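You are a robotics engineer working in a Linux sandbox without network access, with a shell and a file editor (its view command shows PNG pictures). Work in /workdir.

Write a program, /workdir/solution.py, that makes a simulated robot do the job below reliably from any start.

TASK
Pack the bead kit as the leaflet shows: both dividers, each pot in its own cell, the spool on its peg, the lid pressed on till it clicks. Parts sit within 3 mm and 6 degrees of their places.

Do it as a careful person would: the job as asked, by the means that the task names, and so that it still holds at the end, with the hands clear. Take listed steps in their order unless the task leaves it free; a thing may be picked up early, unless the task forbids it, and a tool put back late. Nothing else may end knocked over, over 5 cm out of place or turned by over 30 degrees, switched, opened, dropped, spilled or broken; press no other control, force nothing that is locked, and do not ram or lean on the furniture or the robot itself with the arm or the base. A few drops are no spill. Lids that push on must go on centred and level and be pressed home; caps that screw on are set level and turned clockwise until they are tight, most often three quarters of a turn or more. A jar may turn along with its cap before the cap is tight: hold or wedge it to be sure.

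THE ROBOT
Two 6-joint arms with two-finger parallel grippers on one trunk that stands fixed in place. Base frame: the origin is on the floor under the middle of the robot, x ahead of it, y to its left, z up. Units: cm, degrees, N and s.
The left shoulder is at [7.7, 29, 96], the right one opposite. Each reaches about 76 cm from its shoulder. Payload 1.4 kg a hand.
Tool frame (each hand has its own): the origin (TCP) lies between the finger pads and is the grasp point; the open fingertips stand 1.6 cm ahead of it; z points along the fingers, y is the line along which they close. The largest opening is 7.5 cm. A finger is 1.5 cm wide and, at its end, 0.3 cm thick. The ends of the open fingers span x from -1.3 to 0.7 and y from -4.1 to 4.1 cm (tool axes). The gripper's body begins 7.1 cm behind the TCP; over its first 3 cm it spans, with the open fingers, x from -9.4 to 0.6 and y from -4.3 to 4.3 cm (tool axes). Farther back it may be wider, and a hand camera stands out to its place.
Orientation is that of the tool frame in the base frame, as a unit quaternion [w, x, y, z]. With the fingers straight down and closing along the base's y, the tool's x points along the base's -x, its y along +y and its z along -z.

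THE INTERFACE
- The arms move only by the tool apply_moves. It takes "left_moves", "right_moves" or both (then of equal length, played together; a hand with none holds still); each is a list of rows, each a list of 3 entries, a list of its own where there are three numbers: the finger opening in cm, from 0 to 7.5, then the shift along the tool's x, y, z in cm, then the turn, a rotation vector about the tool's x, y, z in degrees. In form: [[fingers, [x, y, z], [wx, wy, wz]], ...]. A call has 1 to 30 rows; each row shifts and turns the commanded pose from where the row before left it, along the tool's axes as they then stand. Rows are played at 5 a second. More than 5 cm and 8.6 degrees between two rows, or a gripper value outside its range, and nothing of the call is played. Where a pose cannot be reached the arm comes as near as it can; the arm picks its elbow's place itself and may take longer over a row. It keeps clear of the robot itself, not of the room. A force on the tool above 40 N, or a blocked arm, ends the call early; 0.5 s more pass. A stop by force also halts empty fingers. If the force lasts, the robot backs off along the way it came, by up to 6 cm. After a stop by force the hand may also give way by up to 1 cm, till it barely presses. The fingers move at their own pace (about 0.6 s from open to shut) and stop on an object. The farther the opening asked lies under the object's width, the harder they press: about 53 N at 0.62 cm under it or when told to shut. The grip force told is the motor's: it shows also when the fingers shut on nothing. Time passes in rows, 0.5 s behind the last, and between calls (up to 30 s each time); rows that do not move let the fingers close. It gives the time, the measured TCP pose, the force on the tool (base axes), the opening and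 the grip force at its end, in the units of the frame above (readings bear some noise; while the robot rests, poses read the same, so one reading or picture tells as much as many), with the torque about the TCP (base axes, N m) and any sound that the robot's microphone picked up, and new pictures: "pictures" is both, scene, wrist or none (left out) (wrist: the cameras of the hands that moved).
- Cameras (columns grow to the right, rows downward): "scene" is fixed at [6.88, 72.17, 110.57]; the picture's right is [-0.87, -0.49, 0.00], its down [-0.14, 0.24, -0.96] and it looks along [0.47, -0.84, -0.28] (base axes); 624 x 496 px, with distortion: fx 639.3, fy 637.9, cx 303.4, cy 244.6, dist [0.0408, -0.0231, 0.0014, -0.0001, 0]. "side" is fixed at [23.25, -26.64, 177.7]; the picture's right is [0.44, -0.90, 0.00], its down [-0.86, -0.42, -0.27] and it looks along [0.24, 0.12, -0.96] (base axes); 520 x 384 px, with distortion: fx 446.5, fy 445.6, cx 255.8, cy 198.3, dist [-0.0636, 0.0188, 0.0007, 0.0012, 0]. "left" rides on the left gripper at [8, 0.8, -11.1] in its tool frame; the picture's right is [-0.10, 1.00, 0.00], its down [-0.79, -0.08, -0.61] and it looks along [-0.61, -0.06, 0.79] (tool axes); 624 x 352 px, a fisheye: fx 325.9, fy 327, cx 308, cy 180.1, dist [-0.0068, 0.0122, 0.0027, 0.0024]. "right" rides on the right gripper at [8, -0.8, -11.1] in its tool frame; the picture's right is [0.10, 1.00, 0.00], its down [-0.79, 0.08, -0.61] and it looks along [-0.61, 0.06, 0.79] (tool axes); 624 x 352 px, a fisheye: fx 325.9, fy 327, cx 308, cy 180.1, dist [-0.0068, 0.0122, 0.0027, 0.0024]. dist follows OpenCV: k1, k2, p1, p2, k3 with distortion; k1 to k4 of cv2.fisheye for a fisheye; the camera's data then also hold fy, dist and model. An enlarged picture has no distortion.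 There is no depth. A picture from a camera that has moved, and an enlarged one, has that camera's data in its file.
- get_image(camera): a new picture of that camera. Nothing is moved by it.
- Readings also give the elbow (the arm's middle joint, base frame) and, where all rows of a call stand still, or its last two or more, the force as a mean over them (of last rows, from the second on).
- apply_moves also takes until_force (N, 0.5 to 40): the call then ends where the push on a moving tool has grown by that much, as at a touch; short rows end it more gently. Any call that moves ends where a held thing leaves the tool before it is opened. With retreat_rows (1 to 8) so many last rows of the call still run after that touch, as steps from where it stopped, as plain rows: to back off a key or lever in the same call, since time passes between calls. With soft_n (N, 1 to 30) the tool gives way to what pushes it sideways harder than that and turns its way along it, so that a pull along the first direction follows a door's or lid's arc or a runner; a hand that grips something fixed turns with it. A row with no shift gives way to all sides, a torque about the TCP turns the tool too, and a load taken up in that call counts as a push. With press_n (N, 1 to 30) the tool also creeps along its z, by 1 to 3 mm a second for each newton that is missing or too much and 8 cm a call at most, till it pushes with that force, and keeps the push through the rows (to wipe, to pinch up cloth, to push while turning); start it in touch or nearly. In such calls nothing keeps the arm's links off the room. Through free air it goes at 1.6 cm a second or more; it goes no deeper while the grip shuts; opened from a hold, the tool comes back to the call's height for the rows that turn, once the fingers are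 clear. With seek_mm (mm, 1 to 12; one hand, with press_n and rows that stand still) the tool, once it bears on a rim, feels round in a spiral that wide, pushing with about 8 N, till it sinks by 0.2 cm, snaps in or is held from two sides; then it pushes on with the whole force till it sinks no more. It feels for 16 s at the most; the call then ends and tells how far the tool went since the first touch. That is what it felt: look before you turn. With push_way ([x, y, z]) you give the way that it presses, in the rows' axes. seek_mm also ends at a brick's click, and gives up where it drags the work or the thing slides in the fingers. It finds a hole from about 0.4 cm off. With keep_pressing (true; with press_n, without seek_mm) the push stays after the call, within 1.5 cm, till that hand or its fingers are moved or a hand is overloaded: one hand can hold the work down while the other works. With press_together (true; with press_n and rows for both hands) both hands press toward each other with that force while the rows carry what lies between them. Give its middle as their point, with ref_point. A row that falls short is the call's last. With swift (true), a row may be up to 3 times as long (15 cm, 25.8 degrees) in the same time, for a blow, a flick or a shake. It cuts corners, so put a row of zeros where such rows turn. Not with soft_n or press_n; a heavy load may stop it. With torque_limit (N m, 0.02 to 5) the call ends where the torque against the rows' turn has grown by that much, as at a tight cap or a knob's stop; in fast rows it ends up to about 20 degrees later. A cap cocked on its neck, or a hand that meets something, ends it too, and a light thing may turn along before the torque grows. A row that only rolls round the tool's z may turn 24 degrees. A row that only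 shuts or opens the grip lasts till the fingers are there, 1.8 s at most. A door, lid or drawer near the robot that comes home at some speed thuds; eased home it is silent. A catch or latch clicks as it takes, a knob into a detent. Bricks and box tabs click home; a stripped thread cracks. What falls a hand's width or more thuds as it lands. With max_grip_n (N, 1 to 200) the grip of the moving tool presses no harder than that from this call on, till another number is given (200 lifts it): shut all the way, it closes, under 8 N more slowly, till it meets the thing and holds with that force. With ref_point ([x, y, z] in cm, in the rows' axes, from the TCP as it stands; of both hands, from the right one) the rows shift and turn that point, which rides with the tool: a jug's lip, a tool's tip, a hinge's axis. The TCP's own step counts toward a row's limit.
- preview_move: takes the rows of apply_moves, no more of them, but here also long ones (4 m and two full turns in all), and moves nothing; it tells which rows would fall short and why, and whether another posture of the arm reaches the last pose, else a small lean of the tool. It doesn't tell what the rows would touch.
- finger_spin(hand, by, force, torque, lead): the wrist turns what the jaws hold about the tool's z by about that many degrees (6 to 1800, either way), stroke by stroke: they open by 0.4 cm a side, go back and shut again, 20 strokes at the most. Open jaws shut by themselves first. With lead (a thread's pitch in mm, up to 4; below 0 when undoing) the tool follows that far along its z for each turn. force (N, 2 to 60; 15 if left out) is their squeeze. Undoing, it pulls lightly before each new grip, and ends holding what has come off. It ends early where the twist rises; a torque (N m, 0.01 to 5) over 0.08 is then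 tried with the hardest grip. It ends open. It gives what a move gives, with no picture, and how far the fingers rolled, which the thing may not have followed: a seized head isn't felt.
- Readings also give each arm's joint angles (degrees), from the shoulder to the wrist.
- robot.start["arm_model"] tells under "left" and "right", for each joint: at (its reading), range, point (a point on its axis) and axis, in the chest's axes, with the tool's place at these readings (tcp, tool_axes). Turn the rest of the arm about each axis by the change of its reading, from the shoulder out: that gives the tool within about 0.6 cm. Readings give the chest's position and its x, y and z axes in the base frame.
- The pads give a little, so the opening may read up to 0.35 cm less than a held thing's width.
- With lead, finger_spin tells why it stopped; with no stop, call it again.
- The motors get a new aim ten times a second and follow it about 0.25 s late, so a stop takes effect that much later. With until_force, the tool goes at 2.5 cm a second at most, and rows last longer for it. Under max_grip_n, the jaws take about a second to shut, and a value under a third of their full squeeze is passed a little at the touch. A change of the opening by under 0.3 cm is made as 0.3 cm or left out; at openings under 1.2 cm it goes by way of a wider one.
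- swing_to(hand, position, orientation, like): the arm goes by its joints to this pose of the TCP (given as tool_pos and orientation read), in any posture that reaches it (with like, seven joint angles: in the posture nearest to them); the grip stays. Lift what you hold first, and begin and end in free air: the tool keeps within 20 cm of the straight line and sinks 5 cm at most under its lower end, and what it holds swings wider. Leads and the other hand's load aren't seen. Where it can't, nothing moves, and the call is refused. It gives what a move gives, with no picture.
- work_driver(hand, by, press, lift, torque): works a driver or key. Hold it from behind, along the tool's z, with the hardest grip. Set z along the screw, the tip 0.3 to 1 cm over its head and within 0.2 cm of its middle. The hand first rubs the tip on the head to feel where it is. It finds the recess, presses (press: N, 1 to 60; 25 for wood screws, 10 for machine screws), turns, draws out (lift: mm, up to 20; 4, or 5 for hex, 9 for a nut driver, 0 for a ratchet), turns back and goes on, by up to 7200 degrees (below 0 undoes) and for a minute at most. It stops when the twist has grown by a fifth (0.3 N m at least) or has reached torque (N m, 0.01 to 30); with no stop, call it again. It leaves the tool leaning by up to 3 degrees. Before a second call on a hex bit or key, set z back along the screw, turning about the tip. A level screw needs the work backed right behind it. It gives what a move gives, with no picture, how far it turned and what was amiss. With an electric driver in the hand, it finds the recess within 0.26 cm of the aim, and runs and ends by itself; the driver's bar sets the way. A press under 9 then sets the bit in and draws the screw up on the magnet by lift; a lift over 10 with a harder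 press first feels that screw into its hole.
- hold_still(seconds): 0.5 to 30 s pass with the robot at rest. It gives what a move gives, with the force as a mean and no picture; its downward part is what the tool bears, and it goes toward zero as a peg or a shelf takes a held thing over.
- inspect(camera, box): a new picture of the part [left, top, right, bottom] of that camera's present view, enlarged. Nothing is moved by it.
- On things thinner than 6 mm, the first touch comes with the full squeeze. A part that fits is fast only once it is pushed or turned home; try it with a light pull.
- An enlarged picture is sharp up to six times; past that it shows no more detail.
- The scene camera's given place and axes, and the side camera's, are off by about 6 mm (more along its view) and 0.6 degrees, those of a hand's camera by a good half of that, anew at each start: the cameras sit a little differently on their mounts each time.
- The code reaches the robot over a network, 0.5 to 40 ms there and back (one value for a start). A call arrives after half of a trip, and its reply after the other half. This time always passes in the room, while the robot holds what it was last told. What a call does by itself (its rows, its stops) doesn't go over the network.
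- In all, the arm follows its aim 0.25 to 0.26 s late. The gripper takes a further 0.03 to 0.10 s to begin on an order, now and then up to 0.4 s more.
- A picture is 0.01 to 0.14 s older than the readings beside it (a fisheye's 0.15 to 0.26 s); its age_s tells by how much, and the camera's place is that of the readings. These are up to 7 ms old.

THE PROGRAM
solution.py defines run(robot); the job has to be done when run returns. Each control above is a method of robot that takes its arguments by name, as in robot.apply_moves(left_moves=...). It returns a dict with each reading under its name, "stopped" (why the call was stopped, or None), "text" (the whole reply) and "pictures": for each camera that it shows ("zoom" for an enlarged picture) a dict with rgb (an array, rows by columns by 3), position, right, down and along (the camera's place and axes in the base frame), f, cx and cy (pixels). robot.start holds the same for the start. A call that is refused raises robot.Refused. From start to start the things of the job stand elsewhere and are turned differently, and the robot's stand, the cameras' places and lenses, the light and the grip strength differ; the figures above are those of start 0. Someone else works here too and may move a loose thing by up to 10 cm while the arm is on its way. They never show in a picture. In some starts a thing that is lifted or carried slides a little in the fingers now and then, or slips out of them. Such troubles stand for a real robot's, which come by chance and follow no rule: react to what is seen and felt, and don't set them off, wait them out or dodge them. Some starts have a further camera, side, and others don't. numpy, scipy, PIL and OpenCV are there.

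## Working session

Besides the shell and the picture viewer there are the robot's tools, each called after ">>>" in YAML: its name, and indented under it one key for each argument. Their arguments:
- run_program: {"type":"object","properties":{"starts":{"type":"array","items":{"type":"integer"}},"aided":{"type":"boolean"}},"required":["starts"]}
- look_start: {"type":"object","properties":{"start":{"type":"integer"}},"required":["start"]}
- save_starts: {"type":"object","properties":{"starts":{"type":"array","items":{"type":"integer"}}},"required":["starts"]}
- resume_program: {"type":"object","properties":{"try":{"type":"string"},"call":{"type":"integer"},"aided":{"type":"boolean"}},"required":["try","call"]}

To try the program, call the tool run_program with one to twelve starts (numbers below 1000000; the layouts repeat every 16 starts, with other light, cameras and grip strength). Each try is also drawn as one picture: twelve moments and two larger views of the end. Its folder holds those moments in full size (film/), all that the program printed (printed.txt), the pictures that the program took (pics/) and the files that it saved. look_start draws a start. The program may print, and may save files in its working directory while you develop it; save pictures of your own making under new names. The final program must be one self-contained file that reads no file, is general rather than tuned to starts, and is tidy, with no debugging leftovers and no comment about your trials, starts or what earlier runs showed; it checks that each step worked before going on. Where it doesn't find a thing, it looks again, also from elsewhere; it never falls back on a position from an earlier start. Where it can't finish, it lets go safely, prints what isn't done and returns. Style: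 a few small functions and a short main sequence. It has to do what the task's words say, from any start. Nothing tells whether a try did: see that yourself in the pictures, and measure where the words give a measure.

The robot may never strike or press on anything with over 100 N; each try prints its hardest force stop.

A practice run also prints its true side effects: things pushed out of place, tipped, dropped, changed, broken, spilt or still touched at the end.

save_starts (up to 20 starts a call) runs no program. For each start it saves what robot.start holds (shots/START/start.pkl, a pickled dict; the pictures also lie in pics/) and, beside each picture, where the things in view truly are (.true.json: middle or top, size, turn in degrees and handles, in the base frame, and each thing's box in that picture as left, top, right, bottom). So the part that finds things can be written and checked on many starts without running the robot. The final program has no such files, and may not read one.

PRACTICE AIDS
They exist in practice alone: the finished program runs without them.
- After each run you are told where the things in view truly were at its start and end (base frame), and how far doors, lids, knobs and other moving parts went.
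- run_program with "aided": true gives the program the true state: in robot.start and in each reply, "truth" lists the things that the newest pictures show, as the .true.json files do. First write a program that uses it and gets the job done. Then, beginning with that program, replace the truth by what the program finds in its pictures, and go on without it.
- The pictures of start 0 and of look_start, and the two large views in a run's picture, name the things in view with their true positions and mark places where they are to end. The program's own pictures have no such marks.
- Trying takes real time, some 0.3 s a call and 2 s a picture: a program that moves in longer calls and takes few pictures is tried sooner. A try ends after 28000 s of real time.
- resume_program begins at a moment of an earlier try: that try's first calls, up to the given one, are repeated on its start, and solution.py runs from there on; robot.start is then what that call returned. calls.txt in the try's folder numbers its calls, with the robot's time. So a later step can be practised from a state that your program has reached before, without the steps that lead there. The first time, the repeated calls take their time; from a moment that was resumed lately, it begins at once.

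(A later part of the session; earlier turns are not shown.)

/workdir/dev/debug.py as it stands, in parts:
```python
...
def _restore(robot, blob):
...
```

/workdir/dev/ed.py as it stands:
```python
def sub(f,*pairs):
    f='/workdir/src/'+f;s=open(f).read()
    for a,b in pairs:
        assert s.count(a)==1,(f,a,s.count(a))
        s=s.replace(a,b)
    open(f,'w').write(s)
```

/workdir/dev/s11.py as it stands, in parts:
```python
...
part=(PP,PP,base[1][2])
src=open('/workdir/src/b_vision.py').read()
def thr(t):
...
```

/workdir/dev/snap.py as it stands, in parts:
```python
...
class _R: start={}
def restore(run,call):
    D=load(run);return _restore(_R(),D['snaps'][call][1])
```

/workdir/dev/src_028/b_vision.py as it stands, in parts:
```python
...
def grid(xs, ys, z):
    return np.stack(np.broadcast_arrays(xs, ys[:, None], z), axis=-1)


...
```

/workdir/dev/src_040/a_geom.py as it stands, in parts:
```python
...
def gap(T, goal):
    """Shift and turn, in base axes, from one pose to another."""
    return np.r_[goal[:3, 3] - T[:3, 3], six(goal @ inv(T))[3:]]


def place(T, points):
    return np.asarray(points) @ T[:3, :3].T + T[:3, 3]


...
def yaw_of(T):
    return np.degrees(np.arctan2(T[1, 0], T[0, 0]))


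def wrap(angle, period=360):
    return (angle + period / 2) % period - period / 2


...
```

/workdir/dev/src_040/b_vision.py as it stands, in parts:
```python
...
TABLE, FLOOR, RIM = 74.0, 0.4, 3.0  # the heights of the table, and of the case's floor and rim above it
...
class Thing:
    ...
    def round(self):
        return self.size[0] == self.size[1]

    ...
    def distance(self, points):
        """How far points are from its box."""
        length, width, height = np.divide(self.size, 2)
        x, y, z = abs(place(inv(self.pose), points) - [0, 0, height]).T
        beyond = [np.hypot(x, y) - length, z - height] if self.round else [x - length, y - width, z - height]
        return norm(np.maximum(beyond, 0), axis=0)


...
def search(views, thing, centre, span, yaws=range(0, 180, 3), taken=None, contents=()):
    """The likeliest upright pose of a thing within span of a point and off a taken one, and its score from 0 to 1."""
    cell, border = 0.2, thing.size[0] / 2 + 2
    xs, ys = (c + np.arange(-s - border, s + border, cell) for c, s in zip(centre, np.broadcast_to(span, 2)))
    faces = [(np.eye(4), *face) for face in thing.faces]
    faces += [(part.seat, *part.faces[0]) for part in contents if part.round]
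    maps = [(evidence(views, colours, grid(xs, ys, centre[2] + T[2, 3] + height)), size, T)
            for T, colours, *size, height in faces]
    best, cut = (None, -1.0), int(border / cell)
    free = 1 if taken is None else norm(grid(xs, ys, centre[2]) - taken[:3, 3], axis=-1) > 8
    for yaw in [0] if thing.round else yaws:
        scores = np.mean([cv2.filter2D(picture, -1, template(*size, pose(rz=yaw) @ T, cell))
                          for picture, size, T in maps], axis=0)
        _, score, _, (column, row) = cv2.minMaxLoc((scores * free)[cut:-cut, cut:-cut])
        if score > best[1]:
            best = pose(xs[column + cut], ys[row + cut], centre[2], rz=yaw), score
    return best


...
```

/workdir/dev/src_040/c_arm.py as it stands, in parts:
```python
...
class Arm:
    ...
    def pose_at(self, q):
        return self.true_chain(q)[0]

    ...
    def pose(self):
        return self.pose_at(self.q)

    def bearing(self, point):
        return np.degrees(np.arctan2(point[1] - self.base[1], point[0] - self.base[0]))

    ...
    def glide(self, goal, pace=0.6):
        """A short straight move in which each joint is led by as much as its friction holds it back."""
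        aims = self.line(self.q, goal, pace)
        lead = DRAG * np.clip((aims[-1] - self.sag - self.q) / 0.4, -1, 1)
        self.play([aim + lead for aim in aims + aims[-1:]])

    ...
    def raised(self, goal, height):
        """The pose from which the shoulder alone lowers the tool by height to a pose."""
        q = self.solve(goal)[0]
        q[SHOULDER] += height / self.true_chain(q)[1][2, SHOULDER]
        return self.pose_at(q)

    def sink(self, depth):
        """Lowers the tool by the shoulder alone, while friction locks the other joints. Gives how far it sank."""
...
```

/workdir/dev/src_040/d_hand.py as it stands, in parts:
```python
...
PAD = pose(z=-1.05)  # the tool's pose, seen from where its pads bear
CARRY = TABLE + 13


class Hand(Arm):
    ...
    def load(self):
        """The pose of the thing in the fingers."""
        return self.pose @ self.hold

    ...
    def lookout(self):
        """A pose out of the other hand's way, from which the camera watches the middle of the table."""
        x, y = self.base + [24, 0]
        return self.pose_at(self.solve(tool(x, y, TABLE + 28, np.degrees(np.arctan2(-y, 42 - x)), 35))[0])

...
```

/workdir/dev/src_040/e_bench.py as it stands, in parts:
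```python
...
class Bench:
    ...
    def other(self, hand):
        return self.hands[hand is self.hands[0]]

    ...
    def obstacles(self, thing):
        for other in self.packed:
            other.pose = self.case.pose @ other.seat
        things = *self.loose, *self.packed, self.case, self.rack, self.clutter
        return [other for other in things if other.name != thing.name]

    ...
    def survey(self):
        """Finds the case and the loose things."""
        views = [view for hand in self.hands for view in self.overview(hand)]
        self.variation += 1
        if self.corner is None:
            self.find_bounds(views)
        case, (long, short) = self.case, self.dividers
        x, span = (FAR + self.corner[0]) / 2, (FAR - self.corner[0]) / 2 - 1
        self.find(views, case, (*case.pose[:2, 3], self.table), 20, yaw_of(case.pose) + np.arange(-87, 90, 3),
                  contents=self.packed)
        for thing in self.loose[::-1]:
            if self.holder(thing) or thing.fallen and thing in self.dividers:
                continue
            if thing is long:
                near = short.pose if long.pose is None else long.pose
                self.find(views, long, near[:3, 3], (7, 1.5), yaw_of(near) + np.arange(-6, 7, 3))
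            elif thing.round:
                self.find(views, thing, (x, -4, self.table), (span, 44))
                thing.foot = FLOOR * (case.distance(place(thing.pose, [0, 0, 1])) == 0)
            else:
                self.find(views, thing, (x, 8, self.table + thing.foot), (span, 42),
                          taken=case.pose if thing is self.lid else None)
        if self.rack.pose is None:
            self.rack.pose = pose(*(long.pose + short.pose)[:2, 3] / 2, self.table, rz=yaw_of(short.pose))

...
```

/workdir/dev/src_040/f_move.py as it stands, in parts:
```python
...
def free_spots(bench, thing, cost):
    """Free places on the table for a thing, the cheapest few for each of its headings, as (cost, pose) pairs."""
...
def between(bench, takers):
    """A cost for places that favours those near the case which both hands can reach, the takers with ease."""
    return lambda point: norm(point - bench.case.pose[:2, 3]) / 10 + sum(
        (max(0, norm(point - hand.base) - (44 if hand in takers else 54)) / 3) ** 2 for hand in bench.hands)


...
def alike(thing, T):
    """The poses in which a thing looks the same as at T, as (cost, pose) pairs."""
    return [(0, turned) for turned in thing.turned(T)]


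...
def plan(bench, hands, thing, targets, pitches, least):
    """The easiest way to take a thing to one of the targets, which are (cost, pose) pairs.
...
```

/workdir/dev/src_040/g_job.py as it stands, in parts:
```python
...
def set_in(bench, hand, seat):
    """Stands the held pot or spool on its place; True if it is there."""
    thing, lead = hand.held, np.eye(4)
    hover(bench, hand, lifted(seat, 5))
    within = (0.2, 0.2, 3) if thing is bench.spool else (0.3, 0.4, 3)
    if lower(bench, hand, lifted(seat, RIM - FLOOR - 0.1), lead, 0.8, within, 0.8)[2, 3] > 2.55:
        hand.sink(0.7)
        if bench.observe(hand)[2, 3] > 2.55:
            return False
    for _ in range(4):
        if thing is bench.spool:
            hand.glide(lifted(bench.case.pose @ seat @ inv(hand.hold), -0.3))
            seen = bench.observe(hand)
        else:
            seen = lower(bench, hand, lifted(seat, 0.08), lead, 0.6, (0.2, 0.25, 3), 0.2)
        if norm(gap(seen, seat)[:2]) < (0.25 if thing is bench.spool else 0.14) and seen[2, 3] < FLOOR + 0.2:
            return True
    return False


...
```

```bash
cd /workdir && cat dev/snap.py | head -30; sed -n 14,34p src/g_job.py; cat > /tmp/e7.py <<'E'
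import sys; sys.path.insert(0,'dev')
from ed import sub
sub('b_vision.py',
 ("    free = 1 if taken is None else norm(grid(xs, ys, centre[2]) - taken[:3, 3], axis=-1) > 8\n",
  "    free = 1 if taken is None else taken.distance(grid(xs, ys, centre[2])).T > 1 + thing.size[1] / 4\n"),
 ("within span of a point and off a taken one, and its score", "within span of a point and off a taken place, and its score"))
sub('e_bench.py',
 ("(7, 1.5), yaw_of(near) + np.arange(-6, 7, 3))", "(7, 1.5), yaw_of(near) + np.arange(-6, 7, 3), taken=self.lid)"),
 ("taken=case.pose if thing is self.lid else None", "taken=case if thing is self.lid else None"))
E
python3 /tmp/e7.py; grep -n "taken" src/*.py | cut -c1-170
```

```text
from lib import *
src=open('/workdir/dev/debug.py').read()
exec(src[src.index('def _things'):src.index('def _snapped')])
class _R: start={}
def restore(run,call):
    D=load(run);return _restore(_R(),D['snaps'][call][1])
    """Aims a leading point of the load at a pose in the case from about this height, and sinks it there and beyond.

    Gives the load's pose in the case.
    """
    for turn in range(8):
        goal, tip = bench.case.pose @ target @ lead, hand.hold @ lead
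        miss, away = abs(hand.wrist_miss(goal, tip)), gap(hand.pose @ tip, goal)
        note('AIM', hand.wrist_miss(goal, tip), 'away', away, 'q', hand.q)
        if miss.max() > 1.3 or norm(away[3:5]) > 1.5 + 1.4 * max(height, -away[2]):
            hand.glide(hand.raised(goal @ inv(tip), height))
        elif not 0.15 < -away[2] < height + 0.4:
            hand.sink(-away[2] - height)
        elif turn and (miss < within).all():
            break
        hand.tap_wrist(np.clip(hand.wrist_miss(goal, tip), -1.5, 1.5), 0.7 * np.array(within))
        bench.observe(hand)
    hand.sink(beyond - away[2])
    return bench.observe(hand)


def ends(thing, seat, T):
src/b_vision.py:162:def search(views, thing, centre, span, yaws=range(0, 180, 3), taken=None, contents=()):
src/b_vision.py:163:    """The likeliest upright pose of a thing within span of a point and off a taken place, and its score from 0 to 1."""
src/b_vision.py:171:    free = 1 if taken is None else taken.distance(grid(xs, ys, centre[2])).T > 1 + thing.size[1] / 4
src/e_bench.py:74:                self.find(views, long, near[:3, 3], (7, 1.5), yaw_of(near) + np.arange(-6, 7, 3), taken=self.lid)
src/e_bench.py:80:                          taken=case if thing is self.lid else None)
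src/f_move.py:141:    """Picks a thing up so that it can be taken to one of the targets. Gives the hand and that target."""
```

```bash
cd /workdir/dev && cat > t_arm.py <<'E'
from snap import *
import re
for run in sys.argv[1:]:
    D=load(run)
    calls=[c for c,(l,_) in D['snaps'].items() if l.startswith('pack lid')]
    b,_=_restore(_R(),D['snaps'][calls[0]][1]);H={h.side:h for h in b.hands}
    res=[]
    for p in D['plays']:
        h=H[p['side']];o=b.other(h).lookout if 0 else None
        best=(99,)
        for q in p['aims'][::2]:
            T=h.pose_at(q);w=place(T,[0,0,-20]);d=norm(w[:2]-(b.other(h).base+[24,0]))
            if d<best[0]: best=(round(d,1),w.round(0),T[:3,3].round(0),p['call'],p['side'])
        bad='meet' in D['calls'][p['call']-1][2]['text']
        if best[0]<19 or bad: res.append((best,bad))
    print(run,[ (r[0][0],r[0][3],r[0][4][0],r[1]) for r in res][:12])
    for r in res:
        if r[1]: print('    ',r[0])
E
python3 t_arm.py $(ls ../runs | grep -E "^042") 2>&1 | sed 's/np.float64//g' | cut -c1-260
```

```text
Traceback (most recent call last):
  File "/workdir/dev/t_arm.py", line 6, in <module>
    b,_=_restore(_R(),D['snaps'][calls[0]][1]);H={h.side:h for h in b.hands}
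        ^^^^^^^^
NameError: name '_restore' is not defined. Did you mean: 'restore'?
```

```bash
cd /workdir/dev && sed -i 's/b,_=_restore(_R(),D\[.snaps.\]\[calls\[0\]\]\[1\])/b,_=restore(run,calls[0])/' t_arm.py && python3 t_arm.py $(ls ../runs | grep -E "^042") 2>&1 | sed 's/np.float64//g' | cut -c1-260
```

```text
042_start1019 [((16.7), 464, 'l', False), ((16.7), 465, 'l', False), ((16.7), 466, 'l', False), ((17.0), 467, 'l', False), ((16.7), 468, 'l', False), ((16.7), 469, 'l', False), ((16.5), 470, 'l', False), ((16.6), 471, 'l', False), ((16.7), 472, 'l', False), ((
042_start1114 [((17.3), 107, 'l', False), ((17.3), 108, 'l', False), ((17.3), 109, 'l', False), ((17.3), 110, 'l', False), ((17.4), 111, 'l', False), ((17.4), 112, 'l', False), ((17.4), 113, 'l', False), ((17.4), 114, 'l', False), ((17.4), 115, 'l', False), ((
     ((14.5), array([ 23.00, -17.00,  97.00]), array([ 39.00, -17.00,  86.00]), 991, 'left')
042_start3012 []
042_start3019 []
042_start4000 [((11.6), 518, 'l', True), ((11.9), 519, 'l', False), ((12.0), 520, 'l', False), ((17.5), 521, 'l', False), ((17.2), 522, 'l', False), ((17.8), 523, 'l', False), ((17.1), 524, 'l', False), ((17.1), 525, 'l', False), ((17.0), 526, 'l', False), ((1
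     ((11.6), array([ 22.00, -21.00,  97.00]), array([ 40.00, -21.00,  87.00]), 518, 'left')
042_start4001 [((17.9), 37, 'l', False), ((18.0), 41, 'l', False), ((13.6), 475, 'l', True), ((14.1), 476, 'l', False), ((12.0), 477, 'l', False), ((11.9), 478, 'l', False), ((11.7), 479, 'l', False), ((12.2), 480, 'l', False), ((11.5), 481, 'l', False), ((11.
     ((13.6), array([ 18.00, -21.00,  97.00]), array([ 35.00, -20.00,  87.00]), 475, 'left')
     ((11.0), array([ 27.00, -19.00,  91.00]), array([ 35.00, -34.00,  82.00]), 483, 'left')
042_start4002 [((16.5), 484, 'l', False), ((16.4), 485, 'l', False), ((16.5), 486, 'l', False), ((16.5), 487, 'l', False), ((16.5), 488, 'l', False), ((16.5), 489, 'l', False), ((16.4), 490, 'l', False), ((16.5), 491, 'l', False), ((16.5), 492, 'l', False), ((
042_start4003 []
042_start4004 []
042_start4005 [((14.4), 488, 'l', False), ((14.4), 489, 'l', False), ((14.4), 490, 'l', False), ((14.4), 491, 'l', False), ((14.4), 492, 'l', False), ((14.5), 493, 'l', False), ((14.5), 494, 'l', False), ((14.3), 495, 'l', False), ((14.4), 496, 'l', False), ((
042_start4006 [((14.2), 578, 'l', False), ((14.1), 579, 'l', False), ((14.2), 580, 'l', False), ((14.3), 581, 'l', False), ((14.1), 582, 'l', False), ((14.1), 583, 'l', False), ((13.9), 584, 'l', False), ((14.1), 585, 'l', False), ((14.2), 586, 'l', False), ((
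042_start4007 []
```

```bash
cd /workdir/dev && cat > t_plan.py <<'E'
from snap import *
import snap
for run in sys.argv[1:]:
    D=load(run)
    calls=[c for c,(l,_) in D['snaps'].items() if l.startswith('pack lid')]
    if not calls: continue
    b,_=restore(run,calls[0]);case=b.case
    hands=[min(b.hands, key=lambda hand: abs(wrap(yaw_of(case.pose) - hand.bearing(case.pose[:2, 3]), 180)))]
    b.obstacles(b.lid)
    spots=free_spots(b,b.lid,between(b,hands))
    w=plan(b,b.hands,b.lid,spots,(0,10,20,30,40,50,55,60),60)
    h=w[0];T=w[2]@inv(w[3]);wr=place(T,[0,0,-20]);b.lid.pose=w[2]
    print('     ',run,'d',norm(wr[:2]-b.other(h).base-[24,0]).round(1),'front',b.corner[0])
    plan(b,hands,b.lid,alike(b.lid,case.pose@b.lid.seat),(0,10,20),60)
E
python3 t_plan.py $(ls ../runs | grep -E "^042") 2>&1 | paste - - - | sed 's/  */ /g' | cut -c1-220; sed -n '/def effort/,/return joints/p' ../src/d_hand.py
```

```text
plan lid 12.04 ('left', array([ 36.00, -17.50, 0.00]), 'pitch', 50)	 042_start1019 d 16.8 front 26.0	plan lid 0.34 ('right', array([39.28, -0.61, 42.77]), 'pitch', 0)
plan lid 10.18 ('left', array([ 40.50, -17.50, 0.00]), 'pitch', 55)	 042_start1114 d 14.3 front 30.5	plan lid 0.76 ('right', array([44.34, -1.36, 32.70]), 'pitch', 10)
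plan lid 4.85 ('left', array([ 32.00, 11.50, -90.00]), 'pitch', 0)	 042_start3012 d 40.4 front 26.0	plan lid 1.09 ('right', array([40.98, -3.56, 37.98]), 'pitch', 10)
plan lid 14.89 ('right', array([ 48.00, -13.00, 30.00]), 'pitch', 60)	 042_start3019 d 52.0 front 26.0	plan lid 0.45 ('right', array([39.00, -2.23, 38.99]), 'pitch', 0)
plan lid 23.30 ('left', array([ 40.50, -21.00, 0.00]), 'pitch', 60)	 042_start4000 d 11.6 front 30.5	plan lid 0.67 ('right', array([41.76, -3.48, 45.27]), 'pitch', 10)
plan lid 20.21 ('left', array([ 35.50, -21.50, 0.00]), 'pitch', 60)	 042_start4001 d 13.6 front 25.5	plan lid 0.11 ('right', array([36.69, -4.79, 46.19]), 'pitch', 0)
plan lid 6.94 ('left', array([ 40.00, -15.00, 0.00]), 'pitch', 50)	 042_start4002 d 16.4 front 30.0	plan lid 0.74 ('right', array([ 40.05, 2.76, 57.15]), 'pitch', 10)
plan lid 15.32 ('left', array([ 42.50, -14.00, -150.00]), 'pitch', 40)	 042_start4003 d 28.0 front 30.5	plan lid 0.63 ('right', array([ 40.61, 2.64, 56.26]), 'pitch', 10)
plan lid 4.16 ('left', array([ 31.50, 10.50, -90.00]), 'pitch', 0)	 042_start4004 d 39.7 front 25.5	plan lid 0.76 ('right', array([41.13, -4.31, 31.78]), 'pitch', 10)
plan lid 20.85 ('left', array([ 41.50, -17.50, -90.00]), 'pitch', 55)	 042_start4005 d 14.5 front 35.5	plan lid 2.08 ('right', array([ 44.57, 3.19, 59.13]), 'pitch', 20)
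plan lid 16.14 ('left', array([ 45.00, -15.50, 0.00]), 'pitch', 60)	 042_start4006 d 14.4 front 35.0	plan lid 1.30 ('right', array([ 44.90, 1.56, 59.06]), 'pitch', 20)
plan lid 13.03 ('left', array([ 42.50, -10.50, -150.00]), 'pitch', 30)	 042_start4007 d 29.2 front 25.5	plan lid 0.61 ('right', array([ 37.71, 3.46, 47.36]), 'pitch', 10)
    def effort(self, T, opening, obstacles):
        """How awkward a pose is with the fingers this far apart; inf if the hand can't take it."""
        if abs(wrap(yaw_of(T) + 180 - self.bearing(T[:3, 3]))) > 112:
            return np.inf
        q, miss = self.solve(T)
        fingers = place(T, [[x, side * (opening / 2 + 0.35), z] for side in (-1, 1)
                            for x, z in ((-0.7, 1.6), (0, 1.6), (0.7, 1.6), (-1.3, 0.5), (0, 0.5), (0.7, 0.5))])
        camera = place(T, self.mount[:3, 3] - [[0, 0, 0], [0, 0, 5]])
        if miss > 0.05 or camera[0, 2] < TABLE + 2.6:
            return np.inf
        room = min([2] + [min(*other.distance(fingers), *other.distance(camera) - 2.5) for other in obstacles])
        joints = (max(0, 70 - q[ELBOW], q[ELBOW] - 130) / 10) ** 2 + max(0, q[3] - 74) / 4 + (q[5] / 75) ** 2
        return joints + max(0, self.inward * T[1, 3] - 14) + 1.5 / max(room, 0.01) - 0.75
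```

```bash
cd /workdir && cat > /tmp/e8.py <<'E'
import sys; sys.path.insert(0,'dev')
from ed import sub
sub('d_hand.py',
 ("        return joints + max(0, self.inward * T[1, 3] - 14) + 1.5 / max(room, 0.01) - 0.75\n",
  "        elbow_room = norm(place(T, [0, 0, -20])[:2] - (self.base + LOOKOUT) * [1, -1])\n"
  "        trespass = max(0, self.inward * T[1, 3] - 14) + 4 * max(0, 16.5 - elbow_room)\n"
  "        return joints + trespass + 1.5 / max(room, 0.01) - 0.75\n"),
 ("x, y = self.base + [24, 0]", "x, y = self.base + LOOKOUT"),
 ("CARRY = TABLE + 13\n", "CARRY = TABLE + 13\nLOOKOUT = [24, 0]  # where an idle hand waits, from its arm's base\n"))
sub('d_hand.py',("elbow_room = norm","to_other_hand = norm"),("16.5 - elbow_room","16.5 - to_other_hand"))
E
python3 /tmp/e8.py; cd dev; python3 t_plan.py $(ls ../runs | grep -E "^042") 2>&1 | paste - - - | sed 's/  */ /g' | cut -c1-220
```

```text
plan lid 12.04 ('left', array([ 36.00, -17.50, 0.00]), 'pitch', 50)	 042_start1019 d 16.8 front 26.0	plan lid 0.34 ('right', array([39.28, -0.61, 42.77]), 'pitch', 0)
plan lid 13.02 ('left', array([ 41.50, -19.50, -30.00]), 'pitch', 40)	 042_start1114 d 16.7 front 30.5	plan lid 1.07 ('right', array([44.34, -1.36, 32.70]), 'pitch', 10)
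plan lid 4.85 ('left', array([ 32.00, 11.50, -90.00]), 'pitch', 0)	 042_start3012 d 40.4 front 26.0	plan lid 1.09 ('right', array([40.98, -3.56, 37.98]), 'pitch', 10)
plan lid 14.89 ('right', array([ 48.00, -13.00, 30.00]), 'pitch', 60)	 042_start3019 d 52.0 front 26.0	plan lid 0.45 ('right', array([39.00, -2.23, 38.99]), 'pitch', 0)
plan lid 25.96 ('left', array([ 36.50, -24.00, -90.00]), 'pitch', 40)	 042_start4000 d 19.6 front 30.5	plan lid 1.50 ('right', array([41.76, -3.48, 45.27]), 'pitch', 0)
plan lid 20.78 ('left', array([ 48.50, -13.50, -150.00]), 'pitch', 40)	 042_start4001 d 30.8 front 25.5	plan lid 0.65 ('right', array([36.69, -4.79, 46.19]), 'pitch', 10)
plan lid 8.46 ('left', array([ 40.00, -15.00, 0.00]), 'pitch', 55)	 042_start4002 d 16.9 front 30.0	plan lid 0.74 ('right', array([ 40.05, 2.76, 57.15]), 'pitch', 10)
plan lid 15.32 ('left', array([ 42.50, -14.00, -150.00]), 'pitch', 40)	 042_start4003 d 28.0 front 30.5	plan lid 0.63 ('right', array([ 40.61, 2.64, 56.26]), 'pitch', 10)
plan lid 4.16 ('left', array([ 31.50, 10.50, -90.00]), 'pitch', 0)	 042_start4004 d 39.7 front 25.5	plan lid 0.76 ('right', array([41.13, -4.31, 31.78]), 'pitch', 10)
plan lid 22.39 ('left', array([ 47.50, -13.50, -150.00]), 'pitch', 40)	 042_start4005 d 28.7 front 35.5	plan lid 1.21 ('right', array([ 44.57, 3.19, 59.13]), 'pitch', 20)
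plan lid 21.38 ('left', array([ 46.00, -17.50, -30.00]), 'pitch', 60)	 042_start4006 d 21.2 front 35.0	plan lid 1.63 ('right', array([ 44.90, 1.56, 59.06]), 'pitch', 20)
plan lid 13.03 ('left', array([ 42.50, -10.50, -150.00]), 'pitch', 30)	 042_start4007 d 29.2 front 25.5	plan lid 0.61 ('right', array([ 37.71, 3.46, 47.36]), 'pitch', 10)
```

```bash
cd /workdir && cat > /tmp/e9.py <<'E'
import sys; sys.path.insert(0,'dev')
from ed import sub
sub('d_hand.py',
 ("        to_other_hand = norm(place(T, [0, 0, -20])[:2] - (self.base + LOOKOUT) * [1, -1])\n",
  "        to_other_hand = min(norm(place(T, [0, 0, -z])[:2] - (self.base + LOOKOUT) * [1, -1]) for z in (10, 20))\n"))
sub('g_job.py',
 ("""        if miss.max() > 1.3 or norm(away[3:5]) > 1.5 + 1.4 * max(height, -away[2]):
            hand.glide(hand.raised(goal @ inv(tip), height))
        elif not 0.15 < -away[2] < height + 0.4:
            hand.sink(-away[2] - height)
        elif turn and (miss < within).all():
            break
""","""        if miss.max() > 1.3 or norm(away[3:5]) > 1.5 + 1.4 * max(height, -away[2]):
            hand.glide(hand.raised(goal @ inv(tip), height))
            away = gap(hand.pose @ tip, goal)
        if not height / 4 < -away[2] < min(2 * height, height + 0.4):
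            hand.sink(-away[2] - height)
        elif turn and (miss < within).all():
            break
"""),
 ("lead, 0.6, (0.2, 0.25, 3), 0.2)", "lead, 0.25, (0.2, 0.25, 3), 0.15)"))
E
python3 /tmp/e9.py; cd dev; python3 t_plan.py $(ls ../runs | grep -E "^042") 2>&1 | paste - - - | sed 's/  */ /g' | cut -c1-220
```

```text
plan lid 12.09 ('right', array([ 48.00, -12.50, 60.00]), 'pitch', 60)	 042_start1019 d 58.3 front 26.0	plan lid 0.55 ('right', array([39.28, -0.61, 42.77]), 'pitch', 0)
plan lid 16.03 ('left', array([ 36.50, -21.50, -90.00]), 'pitch', 40)	 042_start1114 d 22.1 front 30.5	plan lid 1.55 ('right', array([44.34, -1.36, 32.70]), 'pitch', 10)
plan lid 4.85 ('left', array([ 32.00, 11.50, -90.00]), 'pitch', 0)	 042_start3012 d 40.4 front 26.0	plan lid 1.09 ('right', array([40.98, -3.56, 37.98]), 'pitch', 10)
plan lid 14.89 ('right', array([ 48.00, -13.00, 30.00]), 'pitch', 60)	 042_start3019 d 52.0 front 26.0	plan lid 0.45 ('right', array([39.00, -2.23, 38.99]), 'pitch', 0)
plan lid 33.77 ('left', array([ 36.50, -24.00, -90.00]), 'pitch', 40)	 042_start4000 d 19.6 front 30.5	plan lid 1.50 ('right', array([41.76, -3.48, 45.27]), 'pitch', 0)
plan lid 20.78 ('left', array([ 48.50, -13.50, -150.00]), 'pitch', 40)	 042_start4001 d 30.8 front 25.5	plan lid 0.65 ('right', array([36.69, -4.79, 46.19]), 'pitch', 10)
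plan lid 9.01 ('left', array([ 36.00, -18.00, -90.00]), 'pitch', 40)	 042_start4002 d 25.5 front 30.0	plan lid 1.38 ('right', array([ 40.05, 2.76, 57.15]), 'pitch', 10)
plan lid 15.32 ('left', array([ 42.50, -14.00, -150.00]), 'pitch', 40)	 042_start4003 d 28.0 front 30.5	plan lid 0.63 ('right', array([ 40.61, 2.64, 56.26]), 'pitch', 10)
plan lid 4.16 ('left', array([ 31.50, 10.50, -90.00]), 'pitch', 0)	 042_start4004 d 39.7 front 25.5	plan lid 0.76 ('right', array([41.13, -4.31, 31.78]), 'pitch', 10)
plan lid 22.39 ('left', array([ 47.50, -13.50, -150.00]), 'pitch', 40)	 042_start4005 d 28.7 front 35.5	plan lid 1.21 ('right', array([ 44.57, 3.19, 59.13]), 'pitch', 20)
plan lid 21.38 ('left', array([ 46.00, -17.50, -30.00]), 'pitch', 60)	 042_start4006 d 21.2 front 35.0	plan lid 1.63 ('right', array([ 44.90, 1.56, 59.06]), 'pitch', 20)
plan lid 13.03 ('left', array([ 42.50, -10.50, -150.00]), 'pitch', 30)	 042_start4007 d 29.2 front 25.5	plan lid 0.61 ('right', array([ 37.71, 3.46, 47.36]), 'pitch', 10)
```

```bash
cd /workdir && ls && ls dev | head -80 && wc -l src/*.py && diff -r src dev/src_040 | head -150
```

```text
__pycache__
build.sh
dev
pics
release.sh
runs
shots
solution.py
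src
start0
CAL.pkl
CAPS.pkl
D.pkl
EV.pkl
F.pkl
L.pkl
R.pkl
S.pkl
SP.pkl
a.png
arm.py
b.png
base.py
chk.py
crop.py
debug.py
drop.sh
dropper.py
e040.txt
e041.txt
e_job_old.py
ed.py
fake.py
fin.py
fr.py
fr2.py
h1.py
h2.py
kin.py
l1.py
l2.py
l3.py
lg.sh
lib.py
mont.py
o1.py
o1.txt
o2.py
o2.txt
o3.py
o4.py
o5.py
o6.py
o7.py
p1.py
p10.py
p11.py
p2.py
p3.py
p4.py
p5.py
p6.py
p7.py
p8.py
p9.py
pl.py
r1.txt
r2.txt
raw.py
reg.py
rel.py
release_040.py
rs.py
s1.py
s10.py
s11.py
s12.py
s2.py
s3.py
s4.py
s5.py
s6.py
s7.py
s8.py
s9.py
sheet_left.png
sheet_right.png
sheet_scene.png
sheet_side.png
snap.py
   83 src/a_geom.py
  249 src/b_vision.py
  195 src/c_arm.py
  133 src/d_hand.py
  214 src/e_bench.py
  210 src/f_move.py
  288 src/g_job.py
 1372 total
diff -r src/b_vision.py dev/src_040/b_vision.py
163c163
<     """The likeliest upright pose of a thing within span of a point and off a taken place, and its score from 0 to 1."""
---
>     """The likeliest upright pose of a thing within span of a point and off a taken one, and its score from 0 to 1."""
171c171
<     free = 1 if taken is None else taken.distance(grid(xs, ys, centre[2])).T > 1 + thing.size[1] / 4
---
>     free = 1 if taken is None else norm(grid(xs, ys, centre[2]) - taken[:3, 3], axis=-1) > 8
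diff -r src/d_hand.py dev/src_040/d_hand.py
8d7
< LOOKOUT = [24, 0]  # where an idle hand waits, from its arm's base
47c46
<         x, y = self.base + LOOKOUT
---
>         x, y = self.base + [24, 0]
109,111c108
<         to_other_hand = min(norm(place(T, [0, 0, -z])[:2] - (self.base + LOOKOUT) * [1, -1]) for z in (10, 20))
<         trespass = max(0, self.inward * T[1, 3] - 14) + 4 * max(0, 16.5 - to_other_hand)
<         return joints + trespass + 1.5 / max(room, 0.01) - 0.75
---
>         return joints + max(0, self.inward * T[1, 3] - 14) + 1.5 / max(room, 0.01) - 0.75
diff -r src/e_bench.py dev/src_040/e_bench.py
74c74
<                 self.find(views, long, near[:3, 3], (7, 1.5), yaw_of(near) + np.arange(-6, 7, 3), taken=self.lid)
---
>                 self.find(views, long, near[:3, 3], (7, 1.5), yaw_of(near) + np.arange(-6, 7, 3))
80c80
<                           taken=case if thing is self.lid else None)
---
>                           taken=case.pose if thing is self.lid else None)
diff -r src/g_job.py dev/src_040/g_job.py
24,25c24
<             away = gap(hand.pose @ tip, goal)
<         if not height / 4 < -away[2] < min(2 * height, height + 0.4):
---
>         elif not 0.15 < -away[2] < height + 0.4:
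78c77
<             seen = lower(bench, hand, lifted(seat, 0.08), lead, 0.25, (0.2, 0.25, 3), 0.15)
---
>             seen = lower(bench, hand, lifted(seat, 0.08), lead, 0.6, (0.2, 0.25, 3), 0.2)
```

```bash
cd /workdir && cp dev/release_040.py solution.py && cat src/g_job.py
```

```text
# ---------------------------------------------------------------- the steps

def hover(bench, hand, target):
    """Holds the load at a pose in the case, and corrects that by what the cameras see."""
    hand.travel(lifted(bench.case.pose @ target @ inv(hand.hold), 1.5))
    hand.settle(bench.case.pose @ target @ inv(hand.hold))
    bench.observe(hand)
    hand.settle(bench.case.pose @ target @ inv(hand.hold))


def lower(bench, hand, target, lead, height, within, beyond):
    """Aims a leading point of the load at a pose in the case from about this height, and sinks it there and beyond.

    Gives the load's pose in the case.
    """
    for turn in range(8):
        goal, tip = bench.case.pose @ target @ lead, hand.hold @ lead
        miss, away = abs(hand.wrist_miss(goal, tip)), gap(hand.pose @ tip, goal)
        note('AIM', hand.wrist_miss(goal, tip), 'away', away, 'q', hand.q)
        if miss.max() > 1.3 or norm(away[3:5]) > 1.5 + 1.4 * max(height, -away[2]):
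            hand.glide(hand.raised(goal @ inv(tip), height))
            away = gap(hand.pose @ tip, goal)
        if not height / 4 < -away[2] < min(2 * height, height + 0.4):
            hand.sink(-away[2] - height)
        elif turn and (miss < within).all():
            break
        hand.tap_wrist(np.clip(hand.wrist_miss(goal, tip), -1.5, 1.5), 0.7 * np.array(within))
        bench.observe(hand)
    hand.sink(beyond - away[2])
    return bench.observe(hand)


def ends(thing, seat, T):
    """How far the two ends of a thing at a pose are from their places."""
    points = np.multiply([[-0.5, 0, 0], [0.5, 0, 0]], thing.size)
    return place(inv(seat) @ T, points) - points


def slot_in(bench, hand, seat):
    """Leads the held divider into its slots, near corner first, and pushes it home; True if it went in."""
    thing = hand.held
    lead = pose(-thing.size[0] / 2)
    gate = seat @ lead @ pose(0.2, 0, RIM - FLOOR + 0.1, ry=-2.5) @ inv(lead)
    hover(bench, hand, lifted(gate, 1.2))
    off = ends(thing, seat, lower(bench, hand, gate, lead, 0.7, (0.25, 0.16, 0.3), 1.2))
    for _ in range(3):
        note('ENDS', off.ravel())
        if off[:, 2].max() > 1.95 and abs(off[:, 1]).max() < 0.25:
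            hand.sink(0.7)
            off = ends(thing, seat, bench.observe(hand))
    if off[:, 2].max() > 1.95 or abs(off[:, 1]).max() > 0.2:
        return False
    for height in (1.2, -0.3, -0.6):
        hand.glide(lifted(bench.case.pose @ seat @ inv(hand.hold), height))
        off = ends(thing, seat, bench.observe(hand))
        note('DOWN', off.ravel())
        if off[:, 2].max() < 0.12:
            break
    return off[:, 2].max() < 0.9


def set_in(bench, hand, seat):
    """Stands the held pot or spool on its place; True if it is there."""
    thing, lead = hand.held, np.eye(4)
    hover(bench, hand, lifted(seat, 5))
    within = (0.2, 0.2, 3) if thing is bench.spool else (0.3, 0.4, 3)
    if lower(bench, hand, lifted(seat, RIM - FLOOR - 0.1), lead, 0.8, within, 0.8)[2, 3] > 2.55:
        hand.sink(0.7)
        if bench.observe(hand)[2, 3] > 2.55:
            return False
    for _ in range(4):
        if thing is bench.spool:
            hand.glide(lifted(bench.case.pose @ seat @ inv(hand.hold), -0.3))
            seen = bench.observe(hand)
        else:
            seen = lower(bench, hand, lifted(seat, 0.08), lead, 0.25, (0.2, 0.25, 3), 0.15)
        if norm(gap(seen, seat)[:2]) < (0.25 if thing is bench.spool else 0.14) and seen[2, 3] < FLOOR + 0.2:
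            return True
    return False


def put_on(bench, hand, seat):
    """Hooks the held lid over the far end of the case, draws it level and presses it; True if it clicked."""
    lead, hand.heard = pose(8.4), ''
    gate = seat @ lead @ pose(0.1, 0, RIM - seat[2, 3], ry=1.5) @ inv(lead)
    hover(bench, hand, inv(bench.case.pose) @ hand.raised(bench.case.pose @ gate @ inv(hand.hold), 2.4) @ hand.hold)
    height = lower(bench, hand, gate, lead, 2.4, (0.35, 0.2, 0.45), 0.8)[2, 3]
    if height > RIM + 0.5:
        raise Trouble('the lid stands on the pots')
    if height < RIM - 0.17:
        hand.glide(bench.case.pose @ seat @ pose(-0.4) @ inv(hand.hold))
        for force in (8, 14, 20, 25, 30, 35):
            hand.push(force)
            note('PUSH', force, hand.heard, offness(inv(bench.case.pose) @ hand.load, hand.held))
            if 'snap' in hand.heard:
                return True
    return False


def pack(bench, thing):
    """Takes a thing to its place in the case, and lets go only once it sits there."""
    case, hands = bench.case, bench.hands
    if thing in bench.dividers:
        turn_case(bench, thing)
        if len(bench.sightings) < 2:
            bench.calibrate()
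    if thing is bench.lid:
        hands = [min(hands, key=lambda hand: abs(wrap(yaw_of(case.pose) - hand.bearing(case.pose[:2, 3]), 180)))]
    hand = bench.use(bench.holder(thing) or fetch(bench, thing, hands))
    obstacles = bench.in_fingers_way(thing)
    seat = min(thing.turned(thing.seat),
               key=lambda T: hand.effort(case.pose @ T @ inv(hand.hold), hand.width + 0.8, obstacles))
    step = put_on if thing is bench.lid else set_in if thing.round else slot_in
    for _ in range(5):
        if step(bench, hand, seat):
            break
        hand.relax()
        hand.sink(-2)
    else:
        raise Trouble(f'the {thing.name} does not go in')
    bench.packed.append(thing)
    if not thing.round:
        hand.relax()
    hand.let_go()
    if thing is not bench.lid:
        bench.check()


# ---------------------------------------------------------------- after a fall

def look_about(bench, thing):
    """Views from both hands of the place where a thing was lost; the last is the closest."""
    points, views = thing.around(flat(thing.pose, bench.table + 3), 5), []
    for hand in sorted(bench.hands, key=lambda hand: -norm(hand.base - thing.pose[:2, 3])):
        views.insert(0, bench.use(hand).look(points))
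        if norm(hand.base - thing.pose[:2, 3]) < 58:
            hand.opening = 0
            hand.travel(viewpoint(hand, points.mean(axis=0), 0, 24, 5))
            views.append(hand.look(points))
    return views


def find_fallen(bench, views, part):
    """Finds a part near where it was lost, at any height. Gives its score."""
    found = [search(views, part, (*part.pose[:2, 3], bench.table + foot), 8, range(0, 180, 5))
             for foot in np.arange(0.2, 5, 0.5)]
    part.pose, score = max(found, key=itemgetter(1))
    part.foot = part.pose[2, 3] - bench.table
    note('fallen', part.name, six(part.pose), score, np.array([s for _, s in found]))
    return score


def recover_lid(bench, lid):
    """Stands the lid back on the table after a fall near the case. It may lie askew, so only its handle counts."""
    handle = replace(lid, faces=[(VIOLET, 6.2, 1.25, 4.5)], shapes=[(VIOLET, *lid.shapes[1][1:])], grips=lid.grips[:1])
    if bench.case.distance(lid.pose[:3, 3]) < 14 and find_fallen(bench, look_about(bench, lid), handle) > 0.35:
        shift(bench, handle, free_spots(bench, handle, between(bench, bench.hands)))
        lid.pose = handle.pose


def recover_divider(bench, divider):
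    """Finds a fallen divider. If it lies flat, as a plate, it is passed to the left hand."""
    colour, length, *_ = divider.faces[0]
    plate = replace(divider, size=(length, 2.4, 0.3), faces=[(colour, length, 2.4, 0.3)],
                    shapes=[(colour, SEEN, prism(length, 2.4, 0, 0.3))], period=360)
    views = look_about(bench, divider)
    if find_fallen(bench, views, divider) > find_fallen(bench, views, plate):
        return
    plate.pose, support = refine(views[-1:], plate, plate.pose, (2, 2, 0.3, 8, 8, 8))
    note('plate', six(plate.pose), support)
    if not (support > 0.55 and attempt(bench, lay_out, plate, divider) and attempt(bench, hand_over, plate, divider)):
        free_hands(bench)
        divider.pose = plate.pose
        raise Trouble(f'the {divider.name} lies flat')


def pinches(bench, plate, places):
    """The grips on a plate's edges, at these places along it, that have no wall of the case in their way."""
    cells, grips = Thing('cells', (9.7, 8.5, RIM), pose=bench.case.pose @ pose(3)), []
    for x in places:
        swept = place(plate.pose, [[x + dx, y, 0.3] for dx in (-0.7, 0.7) for y in np.linspace(-2.3, 2.3, 9)])
        if plate.foot > RIM - 0.5 or bench.case.distance(swept).min() > 1 or not cells.distance(swept).any():
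            grips += [(x, 0, 0.3, yaw, 2.2) for yaw in (0, 180)]
    return grips


def lay_out(bench, plate, divider):
    """Lays a plate on the bare table, and sees by its notch which edge is the divider's top; its y points there."""
    plate.grips, eye = pinches(bench, plate, (0, -2, 2, -3.5, 3.5)), bench.hands[1]
    shift(bench, plate, free_spots(bench, plate, between(bench, [eye])))
    bench.use(eye).travel(viewpoint(eye, plate.pose[:3, 3], 0, 18, 5))
    if not bench.sight(eye, plate, 2.5):
        raise Trouble(f'the {plate.name} is not where it was laid')
    view = eye.look(plate.around(plate.pose, 1))
    lines = view.pixels(place(plate.pose, grid(np.linspace(-1, 1, 41), np.array([-0.7, 0.7]), 0.3)))
    notched = cv2.remap(view.rgb, np.float32(lines), None, cv2.INTER_LINEAR).std(axis=1).sum(axis=1)
    note('notch', six(plate.pose), notched)
    if (notched[1] > notched[0]) != (divider is bench.dividers[0]):  # the long one is notched at the top
        plate.pose = plate.pose @ pose(rz=180)


def hand_over(bench, plate, divider):
    """The right hand pinches the plate by its edges and holds it upright; the left one takes it by its faces."""
    taker, giver = bench.hands
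    plate.grips = pinches(bench, plate, [1.6 - plate.size[0] / 2])
    take(bench, [giver], plate, alike(plate, plate.pose))
    giver.travel(lifted(giver.pose, 6))
    giver.move(pose(38, 12, TABLE + 13, rz=-33) @ pose(rx=75) @ inv(giver.hold))
    giver.settle(giver.pose)
    guess, hold, views = giver.load @ pose(0, -1.2, 0.15, rx=-90), inv(tool(1.9, 0, 1.85, 0, 20) @ PAD), []
    taker.opening = 2.5
    for tilt in (-25, 0):
        taker.move(guess @ pose(rx=tilt) @ inv(hold) @ pose(z=-7))
        views.append(taker.look(divider.around(guess, 2)))
    fits = [refine(views, divider, guess @ pose(*start), (1, 1, 1, 2, 2, 3), 1.2)
            for start in product((-1, 0), (-0.8, 0, 0.8), (-0.8, 0, 0.8))]
    divider.pose, support = max(fits, key=itemgetter(1))
    note('handed', six(inv(guess) @ divider.pose), support, np.array([s for _, s in fits]), giver.q, taker.q)
    if support < 0.3 or not close_on(taker, divider, hold, 0.3):
        raise Trouble(f'the {divider.name} did not pass from hand to hand')
    giver.held = None
    giver.grip(4)
    giver.glide(giver.pose @ pose(z=-2))
    giver.move(giver.pose @ pose(z=-5))


# ---------------------------------------------------------------- the job

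PATIENCE = 7  # the rounds in a row that may bring the job no further


def get_ready(bench):
    """Finds the case, and learns the cameras' places and the arms' errors."""
    found = [search(bench.overview(hand), bench.case, (50, 0, TABLE), (28, 40)) for hand in bench.hands]
    bench.case.pose = max(found, key=itemgetter(1))[0]
    note('case', six(bench.case.pose))
    for hand in bench.hands:
        for inward in (20, 35, 5):
            bench.use(hand).travel(hand.perch(42, inward, 18))
            hand.gains = white_balance(hand.look().lens['rgb'])
            if hand.find_fingertips():
                break
        note('tips', inward, six(hand.mount))
    bench.calibrate()


def take_stock(bench):
    """Frees the hands and finds everything."""
    free_hands(bench)
    if not bench.sightings:
        get_ready(bench)
    thing = bench.loose[0]
    if thing.fallen and not thing.round:
        (recover_lid if thing is bench.lid else recover_divider)(bench, thing)
    bench.survey()
    if bench.packed:
        bench.check()


def attempt(bench, step, *arguments):
    """Runs a step; True if it worked."""
    try:
        step(bench, *arguments)
    except (Trouble, ValueError, bench.hands[0].robot.Refused) as trouble:
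        print(f'{step.__name__}: {trouble}')
        note('TROUBLE', trouble)
        return False
    return True


def pack_all(bench, well=False):
    """Packs one thing after another, and takes stock at first and after any trouble."""
    most = setbacks = 0
    while bench.loose and setbacks < PATIENCE:
        well = (well or attempt(bench, take_stock)) and attempt(bench, pack, bench.loose[0])
        setbacks = 0 if len(bench.packed) > most else setbacks + 1
        most = max(most, len(bench.packed))


def run(robot):
    bench = Bench(robot)
    pack_all(bench)
    for hand in bench.hands:
        attempt(bench, leave, hand, [])
    missing = ', '.join(thing.name for thing in bench.loose)
    print(f'Not packed: {missing}.' if missing else 'The kit is packed and closed.')
```

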